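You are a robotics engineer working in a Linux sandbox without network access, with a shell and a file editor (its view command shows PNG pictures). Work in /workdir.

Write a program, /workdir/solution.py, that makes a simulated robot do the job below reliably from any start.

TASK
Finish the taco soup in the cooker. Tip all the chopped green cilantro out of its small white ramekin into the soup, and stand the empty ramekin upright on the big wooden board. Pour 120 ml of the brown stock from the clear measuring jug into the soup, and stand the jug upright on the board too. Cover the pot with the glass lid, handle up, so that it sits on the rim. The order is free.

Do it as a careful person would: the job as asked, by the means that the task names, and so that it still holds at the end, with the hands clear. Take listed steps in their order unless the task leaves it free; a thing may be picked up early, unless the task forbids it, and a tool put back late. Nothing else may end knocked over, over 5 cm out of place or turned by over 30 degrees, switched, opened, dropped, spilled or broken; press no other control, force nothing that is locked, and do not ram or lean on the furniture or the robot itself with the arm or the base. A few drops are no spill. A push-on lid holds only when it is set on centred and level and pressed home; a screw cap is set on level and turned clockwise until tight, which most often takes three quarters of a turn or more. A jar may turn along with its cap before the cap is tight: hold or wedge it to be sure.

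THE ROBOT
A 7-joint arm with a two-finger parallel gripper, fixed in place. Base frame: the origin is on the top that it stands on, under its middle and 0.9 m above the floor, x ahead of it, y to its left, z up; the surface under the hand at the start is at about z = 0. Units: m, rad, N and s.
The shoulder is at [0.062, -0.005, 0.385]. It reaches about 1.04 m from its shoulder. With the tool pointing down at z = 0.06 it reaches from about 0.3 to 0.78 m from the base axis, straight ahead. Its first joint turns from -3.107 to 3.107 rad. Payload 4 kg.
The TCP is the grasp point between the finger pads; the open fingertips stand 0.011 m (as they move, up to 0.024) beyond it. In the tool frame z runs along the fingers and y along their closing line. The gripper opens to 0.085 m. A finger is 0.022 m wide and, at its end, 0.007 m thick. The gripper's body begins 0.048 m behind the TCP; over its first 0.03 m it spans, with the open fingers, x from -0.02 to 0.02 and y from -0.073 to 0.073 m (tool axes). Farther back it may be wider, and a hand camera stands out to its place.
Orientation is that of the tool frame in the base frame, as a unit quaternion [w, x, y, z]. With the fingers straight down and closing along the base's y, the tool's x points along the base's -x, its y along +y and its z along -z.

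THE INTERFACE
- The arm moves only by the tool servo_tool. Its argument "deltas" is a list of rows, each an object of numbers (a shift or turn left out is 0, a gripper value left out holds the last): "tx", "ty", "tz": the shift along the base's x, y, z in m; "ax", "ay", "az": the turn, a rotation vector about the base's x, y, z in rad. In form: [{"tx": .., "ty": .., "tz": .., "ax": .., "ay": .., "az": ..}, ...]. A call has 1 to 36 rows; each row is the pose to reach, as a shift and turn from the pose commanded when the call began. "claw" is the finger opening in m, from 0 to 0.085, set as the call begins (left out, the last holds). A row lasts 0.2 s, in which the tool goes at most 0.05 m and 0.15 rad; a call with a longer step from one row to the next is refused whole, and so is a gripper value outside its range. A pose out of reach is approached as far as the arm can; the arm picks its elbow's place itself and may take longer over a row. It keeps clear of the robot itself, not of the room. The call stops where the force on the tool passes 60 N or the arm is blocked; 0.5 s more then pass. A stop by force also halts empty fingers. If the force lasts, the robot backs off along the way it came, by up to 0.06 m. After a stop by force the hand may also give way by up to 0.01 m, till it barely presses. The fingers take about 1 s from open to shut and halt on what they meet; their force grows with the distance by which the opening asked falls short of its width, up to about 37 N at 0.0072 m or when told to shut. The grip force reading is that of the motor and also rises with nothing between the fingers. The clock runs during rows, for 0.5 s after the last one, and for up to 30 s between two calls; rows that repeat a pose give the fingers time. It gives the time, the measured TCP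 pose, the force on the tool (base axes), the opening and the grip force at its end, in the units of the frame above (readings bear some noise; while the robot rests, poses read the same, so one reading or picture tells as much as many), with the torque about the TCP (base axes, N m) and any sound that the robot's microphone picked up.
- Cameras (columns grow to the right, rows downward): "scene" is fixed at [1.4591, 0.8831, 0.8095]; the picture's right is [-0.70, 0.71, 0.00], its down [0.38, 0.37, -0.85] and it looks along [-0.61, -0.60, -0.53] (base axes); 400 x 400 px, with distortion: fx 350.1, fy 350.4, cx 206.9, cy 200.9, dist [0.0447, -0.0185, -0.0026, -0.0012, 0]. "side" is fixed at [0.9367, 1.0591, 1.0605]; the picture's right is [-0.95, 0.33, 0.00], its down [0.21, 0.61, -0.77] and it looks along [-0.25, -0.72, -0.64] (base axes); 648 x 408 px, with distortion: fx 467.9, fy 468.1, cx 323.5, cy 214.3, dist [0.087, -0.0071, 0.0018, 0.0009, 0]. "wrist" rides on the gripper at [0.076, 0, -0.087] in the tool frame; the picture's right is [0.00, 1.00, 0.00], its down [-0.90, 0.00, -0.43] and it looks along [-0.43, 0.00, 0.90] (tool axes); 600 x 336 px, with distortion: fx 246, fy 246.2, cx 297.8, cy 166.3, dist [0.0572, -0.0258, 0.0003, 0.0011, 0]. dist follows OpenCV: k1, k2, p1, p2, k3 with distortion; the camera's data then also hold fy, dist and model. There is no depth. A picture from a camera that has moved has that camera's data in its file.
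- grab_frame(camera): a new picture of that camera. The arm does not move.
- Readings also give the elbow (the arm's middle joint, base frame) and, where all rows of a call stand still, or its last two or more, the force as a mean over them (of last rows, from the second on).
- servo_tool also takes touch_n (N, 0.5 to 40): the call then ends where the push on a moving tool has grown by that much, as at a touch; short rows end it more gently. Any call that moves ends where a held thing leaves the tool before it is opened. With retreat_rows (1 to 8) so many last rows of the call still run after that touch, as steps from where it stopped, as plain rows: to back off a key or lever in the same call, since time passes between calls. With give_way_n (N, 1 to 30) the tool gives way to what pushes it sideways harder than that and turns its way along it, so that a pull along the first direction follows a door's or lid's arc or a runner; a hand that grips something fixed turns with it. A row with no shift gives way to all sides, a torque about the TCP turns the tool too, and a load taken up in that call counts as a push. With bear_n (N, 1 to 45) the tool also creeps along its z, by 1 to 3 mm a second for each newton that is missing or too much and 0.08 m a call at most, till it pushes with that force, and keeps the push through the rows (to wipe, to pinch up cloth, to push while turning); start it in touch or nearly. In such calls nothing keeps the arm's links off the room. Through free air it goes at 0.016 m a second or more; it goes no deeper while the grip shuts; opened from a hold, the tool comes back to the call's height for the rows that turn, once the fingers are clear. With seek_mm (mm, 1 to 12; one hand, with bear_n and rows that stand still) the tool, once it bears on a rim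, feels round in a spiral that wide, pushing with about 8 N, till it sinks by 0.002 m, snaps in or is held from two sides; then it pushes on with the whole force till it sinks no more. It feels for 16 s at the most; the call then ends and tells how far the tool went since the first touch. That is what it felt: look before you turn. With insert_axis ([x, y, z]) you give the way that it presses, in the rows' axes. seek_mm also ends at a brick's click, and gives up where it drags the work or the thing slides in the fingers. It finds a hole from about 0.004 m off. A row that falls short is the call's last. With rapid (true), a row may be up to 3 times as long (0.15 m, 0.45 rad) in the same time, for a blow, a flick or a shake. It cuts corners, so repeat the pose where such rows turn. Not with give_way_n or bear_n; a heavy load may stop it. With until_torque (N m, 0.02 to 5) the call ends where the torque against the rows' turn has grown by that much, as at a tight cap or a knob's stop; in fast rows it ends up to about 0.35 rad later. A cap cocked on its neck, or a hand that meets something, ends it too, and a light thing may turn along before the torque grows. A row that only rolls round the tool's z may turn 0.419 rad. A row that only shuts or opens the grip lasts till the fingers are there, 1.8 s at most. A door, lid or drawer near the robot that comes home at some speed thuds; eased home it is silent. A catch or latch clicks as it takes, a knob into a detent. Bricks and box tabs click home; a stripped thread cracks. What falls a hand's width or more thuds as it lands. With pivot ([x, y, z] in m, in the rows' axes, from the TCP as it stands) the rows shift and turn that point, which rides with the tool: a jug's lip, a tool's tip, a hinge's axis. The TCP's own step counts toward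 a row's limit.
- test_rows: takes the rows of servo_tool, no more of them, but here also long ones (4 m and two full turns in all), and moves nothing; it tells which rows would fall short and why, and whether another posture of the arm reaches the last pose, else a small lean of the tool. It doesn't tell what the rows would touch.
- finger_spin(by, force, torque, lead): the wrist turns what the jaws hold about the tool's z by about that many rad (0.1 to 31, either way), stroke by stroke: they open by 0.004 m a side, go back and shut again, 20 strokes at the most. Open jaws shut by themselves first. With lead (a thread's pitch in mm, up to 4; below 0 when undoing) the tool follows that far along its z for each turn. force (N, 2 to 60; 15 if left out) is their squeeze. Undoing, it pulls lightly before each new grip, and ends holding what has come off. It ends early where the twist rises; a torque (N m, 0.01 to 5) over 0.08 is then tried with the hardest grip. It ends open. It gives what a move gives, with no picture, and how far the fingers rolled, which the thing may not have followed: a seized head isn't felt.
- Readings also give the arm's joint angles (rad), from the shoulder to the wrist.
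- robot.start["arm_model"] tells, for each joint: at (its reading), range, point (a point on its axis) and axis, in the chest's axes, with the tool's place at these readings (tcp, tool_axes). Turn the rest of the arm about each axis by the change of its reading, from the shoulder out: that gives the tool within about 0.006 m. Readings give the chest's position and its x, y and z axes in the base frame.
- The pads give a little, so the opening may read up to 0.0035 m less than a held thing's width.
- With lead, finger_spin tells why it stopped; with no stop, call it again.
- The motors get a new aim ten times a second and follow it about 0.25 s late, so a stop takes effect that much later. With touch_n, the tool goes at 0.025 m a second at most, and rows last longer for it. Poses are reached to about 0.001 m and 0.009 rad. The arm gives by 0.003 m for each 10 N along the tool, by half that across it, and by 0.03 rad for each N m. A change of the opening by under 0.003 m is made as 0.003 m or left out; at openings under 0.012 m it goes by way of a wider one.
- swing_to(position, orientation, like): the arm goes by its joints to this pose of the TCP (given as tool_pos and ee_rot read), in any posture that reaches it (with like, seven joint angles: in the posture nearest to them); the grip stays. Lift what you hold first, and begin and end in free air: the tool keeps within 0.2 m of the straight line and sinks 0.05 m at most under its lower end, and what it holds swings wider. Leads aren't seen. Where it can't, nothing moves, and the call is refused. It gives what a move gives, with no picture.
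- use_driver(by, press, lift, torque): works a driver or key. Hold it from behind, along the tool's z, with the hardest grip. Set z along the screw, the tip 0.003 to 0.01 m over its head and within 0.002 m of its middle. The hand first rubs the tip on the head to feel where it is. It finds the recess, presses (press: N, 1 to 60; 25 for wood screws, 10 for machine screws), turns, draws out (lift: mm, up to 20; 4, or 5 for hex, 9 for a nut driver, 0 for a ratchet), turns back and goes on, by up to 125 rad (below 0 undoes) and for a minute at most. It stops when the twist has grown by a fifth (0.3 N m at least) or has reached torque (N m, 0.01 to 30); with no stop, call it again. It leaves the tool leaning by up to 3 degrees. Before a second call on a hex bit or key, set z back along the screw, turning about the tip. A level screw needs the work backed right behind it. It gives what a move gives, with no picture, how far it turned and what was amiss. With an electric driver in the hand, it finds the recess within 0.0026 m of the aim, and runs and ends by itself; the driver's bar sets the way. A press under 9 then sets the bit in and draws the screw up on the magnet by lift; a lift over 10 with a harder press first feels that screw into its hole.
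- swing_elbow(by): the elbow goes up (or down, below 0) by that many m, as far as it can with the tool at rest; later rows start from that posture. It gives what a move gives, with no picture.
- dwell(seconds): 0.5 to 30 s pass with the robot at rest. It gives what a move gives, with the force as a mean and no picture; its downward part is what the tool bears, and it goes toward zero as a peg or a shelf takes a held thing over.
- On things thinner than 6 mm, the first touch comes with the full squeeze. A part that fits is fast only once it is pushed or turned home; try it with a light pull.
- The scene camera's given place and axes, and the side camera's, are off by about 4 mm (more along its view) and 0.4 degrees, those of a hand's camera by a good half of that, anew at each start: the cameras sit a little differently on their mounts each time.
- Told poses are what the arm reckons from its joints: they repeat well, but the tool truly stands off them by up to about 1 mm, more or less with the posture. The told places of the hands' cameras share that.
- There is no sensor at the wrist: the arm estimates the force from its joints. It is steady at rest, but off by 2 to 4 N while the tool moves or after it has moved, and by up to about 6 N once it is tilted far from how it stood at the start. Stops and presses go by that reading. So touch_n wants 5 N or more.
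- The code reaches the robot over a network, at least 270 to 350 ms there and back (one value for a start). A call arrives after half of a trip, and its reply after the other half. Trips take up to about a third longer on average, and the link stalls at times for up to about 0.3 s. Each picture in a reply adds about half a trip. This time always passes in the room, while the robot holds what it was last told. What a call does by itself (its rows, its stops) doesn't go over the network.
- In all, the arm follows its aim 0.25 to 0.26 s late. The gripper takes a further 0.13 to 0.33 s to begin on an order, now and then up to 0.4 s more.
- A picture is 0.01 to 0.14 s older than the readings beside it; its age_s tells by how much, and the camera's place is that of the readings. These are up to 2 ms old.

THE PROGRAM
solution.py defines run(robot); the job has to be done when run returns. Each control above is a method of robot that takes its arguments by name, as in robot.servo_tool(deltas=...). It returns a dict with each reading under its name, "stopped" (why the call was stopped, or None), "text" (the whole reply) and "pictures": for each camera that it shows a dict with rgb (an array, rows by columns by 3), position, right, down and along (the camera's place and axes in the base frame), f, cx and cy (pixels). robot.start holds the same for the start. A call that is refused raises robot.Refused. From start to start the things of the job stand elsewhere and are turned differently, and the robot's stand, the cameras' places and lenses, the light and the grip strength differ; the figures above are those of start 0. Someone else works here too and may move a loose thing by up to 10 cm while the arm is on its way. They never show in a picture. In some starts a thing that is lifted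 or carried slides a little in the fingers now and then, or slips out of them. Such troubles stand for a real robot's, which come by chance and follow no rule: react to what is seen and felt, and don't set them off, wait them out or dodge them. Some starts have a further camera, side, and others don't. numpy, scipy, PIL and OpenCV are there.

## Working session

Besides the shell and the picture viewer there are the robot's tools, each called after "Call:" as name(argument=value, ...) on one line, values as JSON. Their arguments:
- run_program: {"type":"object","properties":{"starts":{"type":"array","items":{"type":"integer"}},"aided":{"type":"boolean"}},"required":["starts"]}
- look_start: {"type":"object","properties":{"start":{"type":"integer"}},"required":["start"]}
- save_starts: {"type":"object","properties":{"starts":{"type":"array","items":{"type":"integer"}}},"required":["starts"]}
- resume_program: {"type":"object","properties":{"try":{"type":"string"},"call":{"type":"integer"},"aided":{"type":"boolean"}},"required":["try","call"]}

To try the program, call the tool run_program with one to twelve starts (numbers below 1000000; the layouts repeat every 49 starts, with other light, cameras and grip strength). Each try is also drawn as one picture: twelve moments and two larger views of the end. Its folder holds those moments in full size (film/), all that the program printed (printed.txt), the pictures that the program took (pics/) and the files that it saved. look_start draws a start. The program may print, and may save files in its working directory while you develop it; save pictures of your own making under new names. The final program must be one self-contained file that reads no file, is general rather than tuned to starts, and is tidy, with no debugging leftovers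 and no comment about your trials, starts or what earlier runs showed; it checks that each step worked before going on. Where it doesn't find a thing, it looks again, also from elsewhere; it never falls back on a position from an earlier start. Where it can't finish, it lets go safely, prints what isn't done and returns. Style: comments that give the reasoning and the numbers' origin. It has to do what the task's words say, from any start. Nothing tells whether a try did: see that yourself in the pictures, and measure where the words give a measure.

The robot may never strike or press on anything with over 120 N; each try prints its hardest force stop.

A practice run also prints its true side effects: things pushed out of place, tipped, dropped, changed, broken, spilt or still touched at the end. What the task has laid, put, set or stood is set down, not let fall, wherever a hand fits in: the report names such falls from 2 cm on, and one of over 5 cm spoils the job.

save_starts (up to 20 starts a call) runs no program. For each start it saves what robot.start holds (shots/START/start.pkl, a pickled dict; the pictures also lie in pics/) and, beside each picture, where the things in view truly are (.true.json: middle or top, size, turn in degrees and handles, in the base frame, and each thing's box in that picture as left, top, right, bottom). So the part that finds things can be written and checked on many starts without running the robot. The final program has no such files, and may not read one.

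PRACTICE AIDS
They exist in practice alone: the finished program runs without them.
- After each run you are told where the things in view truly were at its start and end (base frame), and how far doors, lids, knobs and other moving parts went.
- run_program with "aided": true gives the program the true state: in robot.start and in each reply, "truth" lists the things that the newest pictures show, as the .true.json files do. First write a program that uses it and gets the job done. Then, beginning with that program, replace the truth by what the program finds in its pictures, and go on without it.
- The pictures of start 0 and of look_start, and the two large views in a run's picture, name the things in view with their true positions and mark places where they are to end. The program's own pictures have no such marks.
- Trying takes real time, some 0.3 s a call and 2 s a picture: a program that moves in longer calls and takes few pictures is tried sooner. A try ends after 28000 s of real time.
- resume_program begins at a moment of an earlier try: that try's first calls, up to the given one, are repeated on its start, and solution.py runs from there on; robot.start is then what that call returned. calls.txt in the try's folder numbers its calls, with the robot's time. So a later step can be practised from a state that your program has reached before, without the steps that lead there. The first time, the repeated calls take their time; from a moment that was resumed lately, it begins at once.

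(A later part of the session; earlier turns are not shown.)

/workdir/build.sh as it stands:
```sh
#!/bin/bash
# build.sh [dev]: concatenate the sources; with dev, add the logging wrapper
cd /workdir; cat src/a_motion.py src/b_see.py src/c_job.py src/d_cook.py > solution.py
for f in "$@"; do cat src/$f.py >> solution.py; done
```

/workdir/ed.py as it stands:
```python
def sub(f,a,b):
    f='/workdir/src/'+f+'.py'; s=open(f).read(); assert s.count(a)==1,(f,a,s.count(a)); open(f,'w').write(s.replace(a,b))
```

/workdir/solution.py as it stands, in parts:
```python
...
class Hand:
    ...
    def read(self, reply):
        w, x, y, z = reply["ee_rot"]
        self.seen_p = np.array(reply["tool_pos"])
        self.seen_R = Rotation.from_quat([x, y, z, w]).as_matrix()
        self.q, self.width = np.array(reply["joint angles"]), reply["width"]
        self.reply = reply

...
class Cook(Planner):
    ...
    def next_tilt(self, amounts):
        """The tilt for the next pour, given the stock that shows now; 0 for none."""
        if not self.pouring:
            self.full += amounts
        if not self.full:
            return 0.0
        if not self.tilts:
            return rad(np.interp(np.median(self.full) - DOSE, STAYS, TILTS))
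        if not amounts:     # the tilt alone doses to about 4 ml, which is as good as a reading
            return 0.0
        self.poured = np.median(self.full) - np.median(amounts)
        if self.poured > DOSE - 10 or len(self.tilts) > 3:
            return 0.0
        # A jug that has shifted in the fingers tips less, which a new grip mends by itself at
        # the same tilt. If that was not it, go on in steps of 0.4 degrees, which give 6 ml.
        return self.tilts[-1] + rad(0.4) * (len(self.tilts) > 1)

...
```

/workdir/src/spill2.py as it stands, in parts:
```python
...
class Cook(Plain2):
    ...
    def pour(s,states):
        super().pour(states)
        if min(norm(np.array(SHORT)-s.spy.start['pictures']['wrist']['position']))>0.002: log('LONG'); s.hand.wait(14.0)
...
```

View /workdir/v/s4035.png

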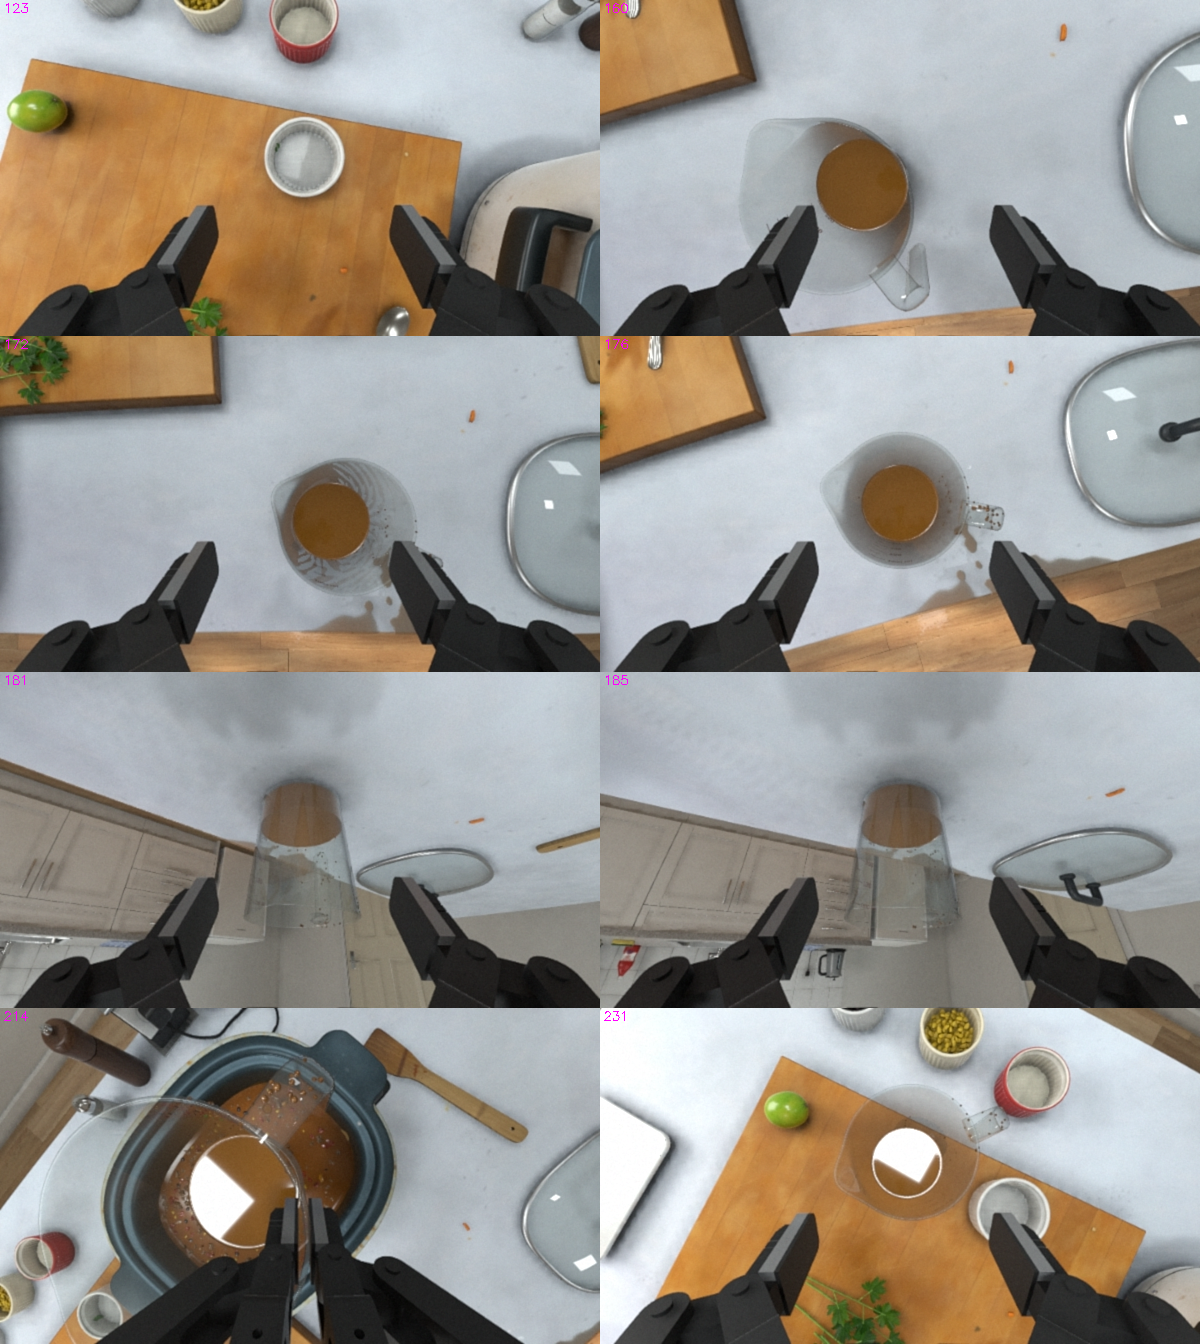

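```bash
cd /workdir && cat src/spill2.py; cat src/dev.py; grep -n "def stock_in" -A62 src/b_see.py
```

```text
SHORT=[[0.319, -0.234, 0.591], [0.366, -0.129, 0.575], [0.373, -0.051, 0.551], [0.299, 0.026, 0.646]]
Plain2=Cook
class Cook(Plain2):
    dump=False
    def add_cilantro(s): return True
    def cover_pot(s):
        if s.dump: return True
        s.dump=True; s.study('jug'); spots=s.free_spots('jug')
        picks=s.vessel_picks("jug", either_way(50, 70, 90, 110, 130), [180], [1, 12, 22, 30])
        def tip(states): s.carry(*states,spin_speed=0.06); s.hand.wait(8)
        try: s.tip_and_stand('jug',picks,spots,rad(102),tip)
        except NoWay: s.dump=False; raise
        return True
    def check_pot(s):
        if not s.dump: super().check_pot()
    def next_tilt(s,a):
        t=super().next_tilt(a); return 0.0 if s.tilts else t
    def pour(s,states):
        super().pour(states)
        if min(norm(np.array(SHORT)-s.spy.start['pictures']['wrist']['position']))>0.002: log('LONG'); s.hand.wait(14.0)
    def plan_tip(self, plans, name, tilt):
        if not self.dump:
            at = self.things["jug"].foot
            self.at = BASE + unit(at - BASE) * np.clip(norm(at - BASE), 0.45, 0.6)
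            return super().plan_tip(plans, name, tilt)
        vessel, pot = VESSELS[name], self.things["pot"].foot
        blocks = self.blocks(name) + [post(pot, 0.42, 0.18)]
        plans, option = plans.best(900).branch(15)
        twist = rad(30) * (option - 7)
        yaw = plans.state[:, 3] + twist
        over = vec(*(self.at + 0.0 * heading(yaw)).T[:2], CLEAR_Z + vessel.height, yaw, 0.0)
        plans = plans.note(over=over, cost=plans.cost + 0.08 * abs(twist)).go(over, blocks)
        plans = plans.note(upright=plans.Q)
        for k in range(6):
            plans = plans.go(vessel.tipping(plans.over, tilt)[k], blocks)
        return plans.note(Q=plans.upright, state=plans.over)

import pickle,time,json
np.set_printoptions(precision=3,suppress=True,linewidth=170)
NAMES={'pot':'cooker pot','jug':'measuring jug','ramekin':'cilantro ramekin','lid':'glass lid','board':'wooden board'}
def from_truth(name,t):
    a=rad(t['yaw']); c=np.array([*t['centre'][:2],t['foot_top_z'][0]])
    if name=='jug': return Thing(c-0.0155*heading(a),a+np.pi)
    if name in('pot','board'): c[2]=0
    if name=='lid' and c[2]>0.15: c[2]=SEAT_Z
    return Thing(c,a)
def log(*a):
    with open('log.txt','a') as f: print(*a,file=f)
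class Spy:
    def __init__(s,robot,cook): s.r=robot; s.c=cook; s.start=robot.start; s.Refused=robot.Refused; s.T={t['name']:t for t in robot.start.get('truth',[])}; s.meta=[]; s.tag='survey'; s.rel0=None; s.fake=hasattr(type(robot),'fake')
    def see(s,g):
        for t in g.get('truth',[]) or []: s.T[t['name']]=t
    def grab_frame(s,camera):
        g=s.r.grab_frame(camera=camera); s.see(g); h=s.c.hand
        if not s.fake:
            s.meta.append(dict(tag=s.tag,truth={n:s.T.get(k) for n,k in NAMES.items()},things={n:tuple(t) for n,t in s.c.things.items()},p=h.seen_p,R=h.seen_R,width=h.width,time=h.reply['time'],cam=g['pictures']['wrist']['position'],state=s.c.state,grip=s.c.grip))
            pickle.dump(s.meta,open('meta.pkl','wb'))
        return g
    def swing_to(s,**k):
        try: return s.r.swing_to(**k)
        except s.Refused as e: log('   refused',str(e)[:60],np.round(s.c.hand.q,2),np.round(k['like'],2)); raise
    def dwell(s,**k): return s.note(s.r.dwell(**k))
    def servo_tool(s,**k): return s.note(s.r.servo_tool(**k))
    def note(s,g):
        if s.fake: return g
        s.see(g); n=s.c.held
        if g['stopped'] or g.get('sound'): log('   stop',(g['stopped'] or '')[:70],g.get('sound'),g['time'],g['tool_pos'])
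        if n and s.T:
            t=s.T[NAMES[n]]; w,x,y,z=g['ee_rot']; R=Rotation.from_quat([x,y,z,w]).as_matrix()@s.c.grip[1].T
            rel=(np.array(t['centre'])-g['tool_pos'])@R*1000
            if s.rel0 is None: s.rel0=rel
            log('   t%5.1f w%.4f'%(g['time'],g['width']),np.round(rel-s.rel0),'tilt',t['tilt'],'hand %.1f'%np.degrees(np.arccos(min(R[2,2],1))),'z',t['foot_top_z'],'F',g['wrist_force'])
        elif n: log('   t%5.1f w%.4f'%(g['time'],g['width']),'p',g['tool_pos'],'F',g['wrist_force'])
        else: s.rel0=None
        return g
Plain=Cook
class Cook(Plain):
    def __init__(s,robot): s.spy=Spy(robot,s); super().__init__(s.spy)
    def err(s,n,t):
        if not s.spy.T or s.spy.fake: return ''
        T=from_truth(n,s.spy.T[NAMES[n]]); return 'err %s %.0f'%(np.round((t.foot-T.foot)*1000,1),np.degrees(wrap(t.yaw-T.yaw,np.pi*(2 if n=='jug' else 1))))
    def survey(s): s.spy.tag='survey'; super().survey(); log('survey',s.mount)
    def likely(s,n): r=super().likely(n); s.spy.fake or log('likely',n,[t.foot for t in r],s.err(n,r[0]) if r else ''); return r
    def study(s,n):
        s.spy.tag=n; v=super().study(n); s.spy.fake or log('study',n,s.things[n].foot,'%.0f'%np.degrees(s.things[n].yaw),s.err(n,s.things[n]),'t',s.hand.reply['time']); return v
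    def pinpoint_pot(s): super().pinpoint_pot(); s.spy.fake or log('pinpoint',s.err('pot',s.things['pot']))
    def last_look(s,n):
        s.spy.tag='last '+n; d=super().last_look(n); log('grip',n,'lean %.0f'%np.degrees(np.arccos(-s.grip[1][2,2])),'around %.0f'%np.degrees(bearing(s.grip[0]+[VESSELS[n].wall if n!='lid' else 0,0,0])),'lip %.0f'%np.degrees(wrap(s.state[3]-s.things[n].yaw)),*([] if s.spy.fake else ['shift',d[:2]*1000,s.err(n,Thing(s.things[n].foot+d[:3],s.things[n].yaw))])); return d
    def check_pot(s): s.spy.tag='over '+s.held; super().check_pot()
    def measure(s): s.spy.tag='level'; r=super().measure(); s.spy.fake or log('MEASURE',np.round(r)); return r
    def free_spots(s,n): s.spy.tag='board'; r=super().free_spots(n); s.spy.fake or log('board',s.err('board',s.things['board']),len(r[0])); return r
    def draw_nearer(s,n,*a): s.spy.tag='way'; log('DRAW',n); return super().draw_nearer(n,*a)
    def pour(s,states):
        log('POUR %.1f'%np.degrees(states[-1][4])); super().pour(states); s.spy.tag='tipped jug'; s.hand.look()
    def shake_out(s,states):
        super().shake_out(states); s.spy.tag='tipped ramekin'; s.hand.look()
    def set_down(s,plan,*way):
        log('down',s.held,plan.down[0,:3],'r %.2f'%norm(plan.down[0,:2]),'ease %.2f'%plan.ease[0])
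        super().set_down(plan,*way)
    def recover(s): log('TROUBLE',repr(__import__('sys').exc_info()[1]),[x.name for x in __import__('traceback').extract_tb(__import__('sys').exc_info()[2])],s.hand.reply['time']); super().recover()
def spied(f,show):
    def g(*a): r=f(*a); log('  ',f.__name__,show(a,r)); return r
    return g
search=spied(search,lambda a,r:'%s %.2f moved %.0f'%(a[0],r[1],1000*norm(r[0].foot-a[2].foot))+' %s'%r[0].foot)
recognise0=recognise
def recognise(n,v,t):
    r=recognise0(n,v,t)
    if __import__('sys')._getframe(1).f_code.co_name=='check_pot': log('   check_pot %.2f %.0f'%(r[1],1000*norm(r[0].foot-t.foot)))
    return r
cilantro_in=spied(cilantro_in,lambda a,r:'%.0f'%r)
330:def stock_in(view, jug):
331-    """The stock in ml, from a low view, and how well its surface shows. The depth is taken
332-    from the surface to the stock's lower edge, so that the camera's errors drop out."""
333-    around = circle(1.0, 0.0, 96).reshape(-1, 4, 3)
334-
335-    def surface(tries, reach):
336-        x, y, z = tries.T[:, :, None, None]
337-        P = vec(x, y, jug.foot[2] + z) + bore(z)[..., None] * around
338-        steps = np.hypot(*[view.step(colour, P, reach).mean(-1) for colour in ("grey", "warm")])
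339-        return (steps / (steps + 0.05)).mean(1)
340-
341-    depths = np.arange(0.008, 0.056, 0.001)      # 60 to 430 ml
342-    tries = vec(*grid(*jug.foot[:2, None] + [-0.003, 0, 0.003], depths))
343-    (x, y, top), shown = settle(surface, tries[np.argmax(surface(tries, 1.5))], 0.002, 1.5)
344-    # The lower edge is a peak within 5 mm of the jug's 3 mm floor. A surface that was fitted
345-    # nearer along the line of sight has both of them higher by that line's slope.
346-    back = view.eye - jug.foot
347-    height, nearer = back[2], ([x, y] - jug.foot[:2]) @ unit(back[:2])
348-    z = 0.0035 + nearer * height / (norm(back[:2]) - bore(0)) + np.linspace(-0.006, 0.006, 121)
349-    near = bore(0) * heading(bearing(back) + np.linspace(-0.8, 0.8, 60))
350-    steps = view.step("warm", near + vec(x, y, jug.foot[2] + z)[:, None], 1.5).mean(1)
351-    peaks = np.flatnonzero((steps == ndimage.maximum_filter1d(steps, 21))[10:-10]) + 10
352-    if not len(peaks):
353-        return 0.0, 0.0
354-    low = z[peaks[steps[peaks].argmax()]]
355-    # Calibrated on known amounts: the lower edge shows 0.9 mm too low on the pale counter and
356-    # 0.2 mm too high on the wood.
357-    depth = (top - low) * (height - 0.002) / (height - low) + (0.0002 if jug.foot[2] else -0.0009)
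358-    return 1e6 * np.pi * bore(depth / 2) ** 2 * depth, shown
```

```bash
cd /workdir && python3 - <<'E'
import cv2,numpy as np
ims=[cv2.imread(f'v/lv_{s}.png') for s in (4025,4032,4038)]
w=max(i.shape[1] for i in ims)
cv2.imwrite('v/lv_all.png',np.vstack([np.pad(i,((0,0),(0,w-i.shape[1]),(0,0))) for i in ims]))
E
```

```text
(no output)
```

View /workdir/v/lv_all.png

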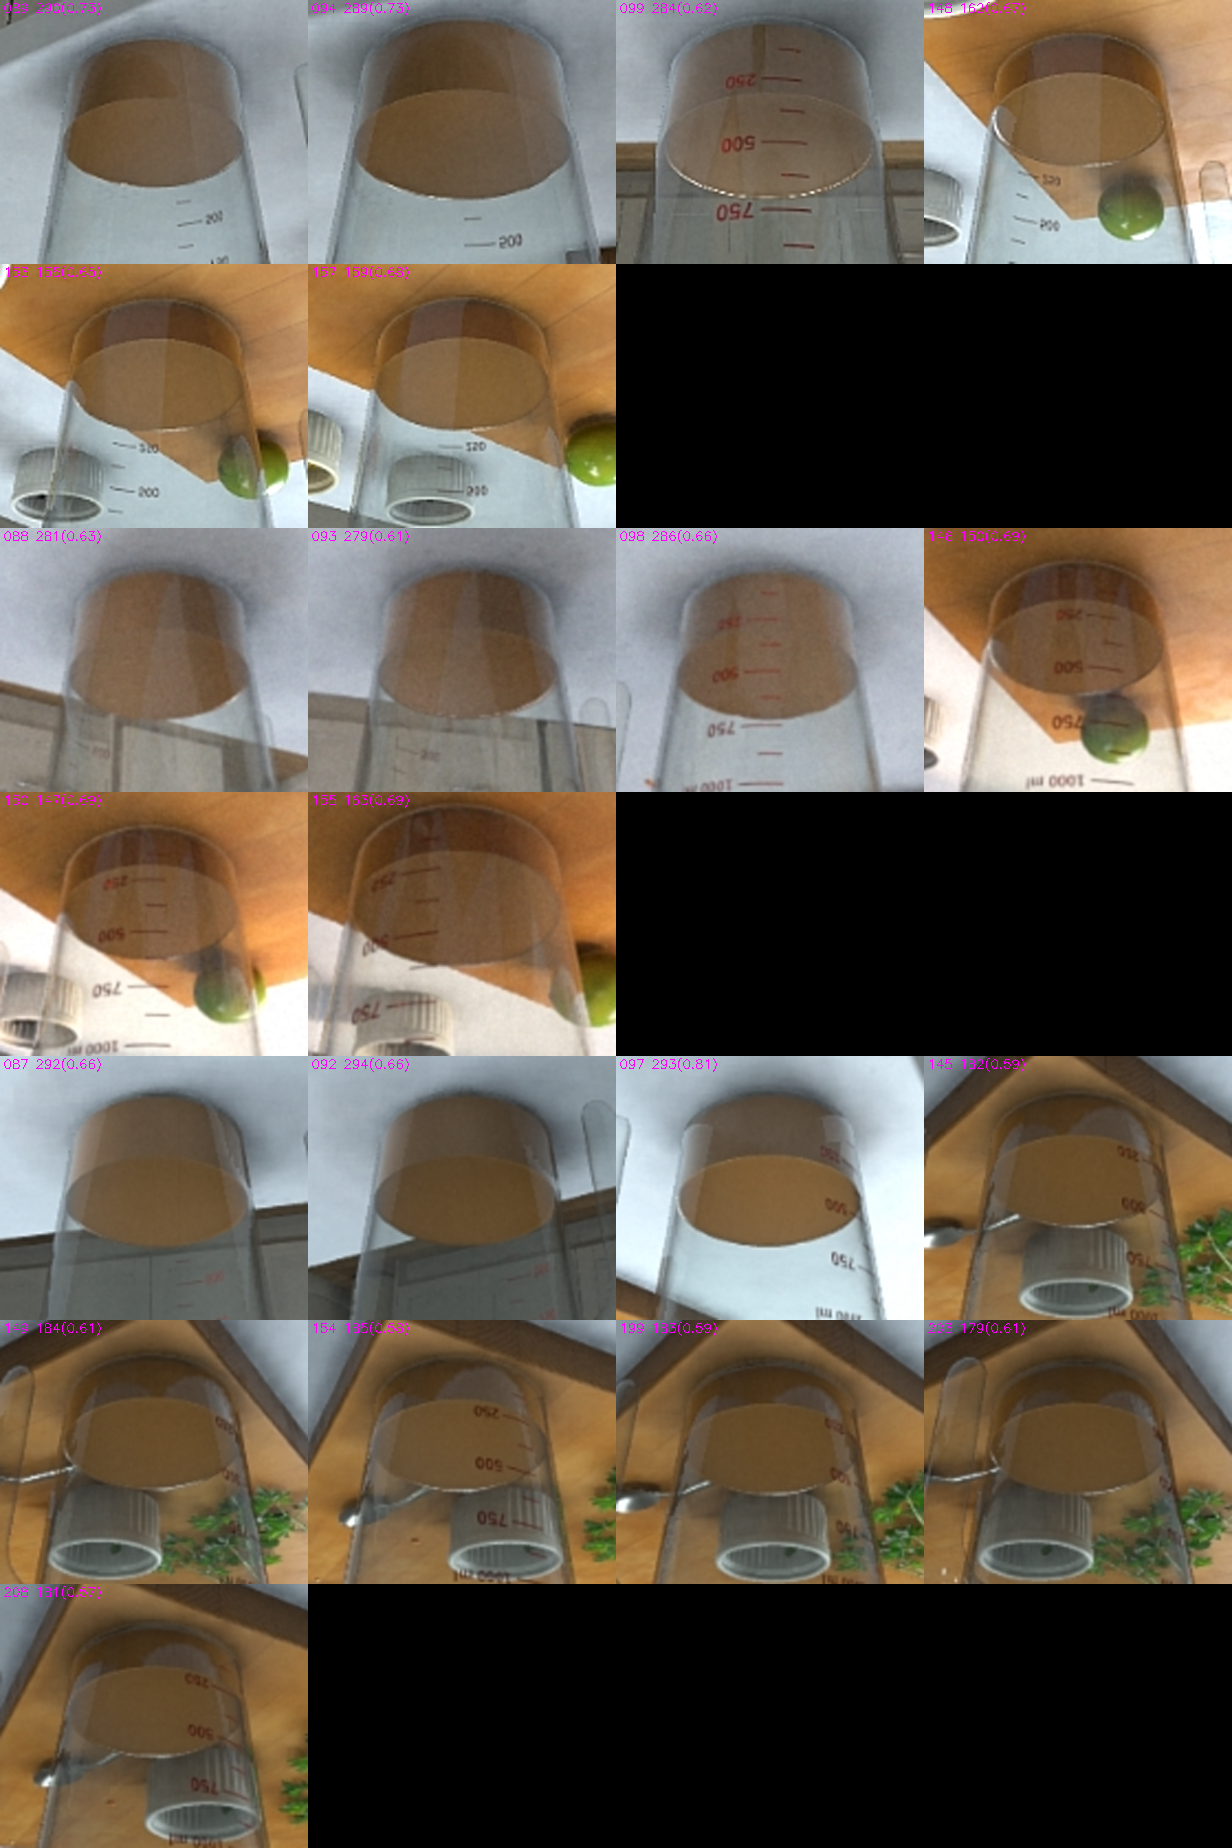

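```bash
cd /workdir && cp solution.py runs/sol_023_clean.py && python3 - <<'E'
from ed import sub
sub('d_cook','''        if not self.pouring:
            self.full += amounts
''','''        if amounts and not self.pouring:      # only the newest count, as a slip may spill some
            self.full = amounts
''')
s=open('src/spill2.py').read()
s=s.replace(s[s.index('SHORT='):s.index('Plain2')],'')
s=s.replace(s[s.index('    def pour(s,states)'):s.index('    def plan_tip')],'')
open('src/spill3.py','w').write(s)
E
./build.sh dev spill3 && python3 -m py_compile solution.py && tail -32 solution.py
```

```text
Plain2=Cook
class Cook(Plain2):
    dump=False
    def add_cilantro(s): return True
    def cover_pot(s):
        if s.dump: return True
        s.dump=True; s.study('jug'); spots=s.free_spots('jug')
        picks=s.vessel_picks("jug", either_way(50, 70, 90, 110, 130), [180], [1, 12, 22, 30])
        def tip(states): s.carry(*states,spin_speed=0.06); s.hand.wait(8)
        try: s.tip_and_stand('jug',picks,spots,rad(102),tip)
        except NoWay: s.dump=False; raise
        return True
    def check_pot(s):
        if not s.dump: super().check_pot()
    def next_tilt(s,a):
        t=super().next_tilt(a); return 0.0 if s.tilts else t
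    def plan_tip(self, plans, name, tilt):
        if not self.dump:
            at = self.things["jug"].foot
            self.at = BASE + unit(at - BASE) * np.clip(norm(at - BASE), 0.45, 0.6)
            return super().plan_tip(plans, name, tilt)
        vessel, pot = VESSELS[name], self.things["pot"].foot
        blocks = self.blocks(name) + [post(pot, 0.42, 0.18)]
        plans, option = plans.best(900).branch(15)
        twist = rad(30) * (option - 7)
        yaw = plans.state[:, 3] + twist
        over = vec(*(self.at + 0.0 * heading(yaw)).T[:2], CLEAR_Z + vessel.height, yaw, 0.0)
        plans = plans.note(over=over, cost=plans.cost + 0.08 * abs(twist)).go(over, blocks)
        plans = plans.note(upright=plans.Q)
        for k in range(6):
            plans = plans.go(vessel.tipping(plans.over, tilt)[k], blocks)
        return plans.note(Q=plans.upright, state=plans.over)
```

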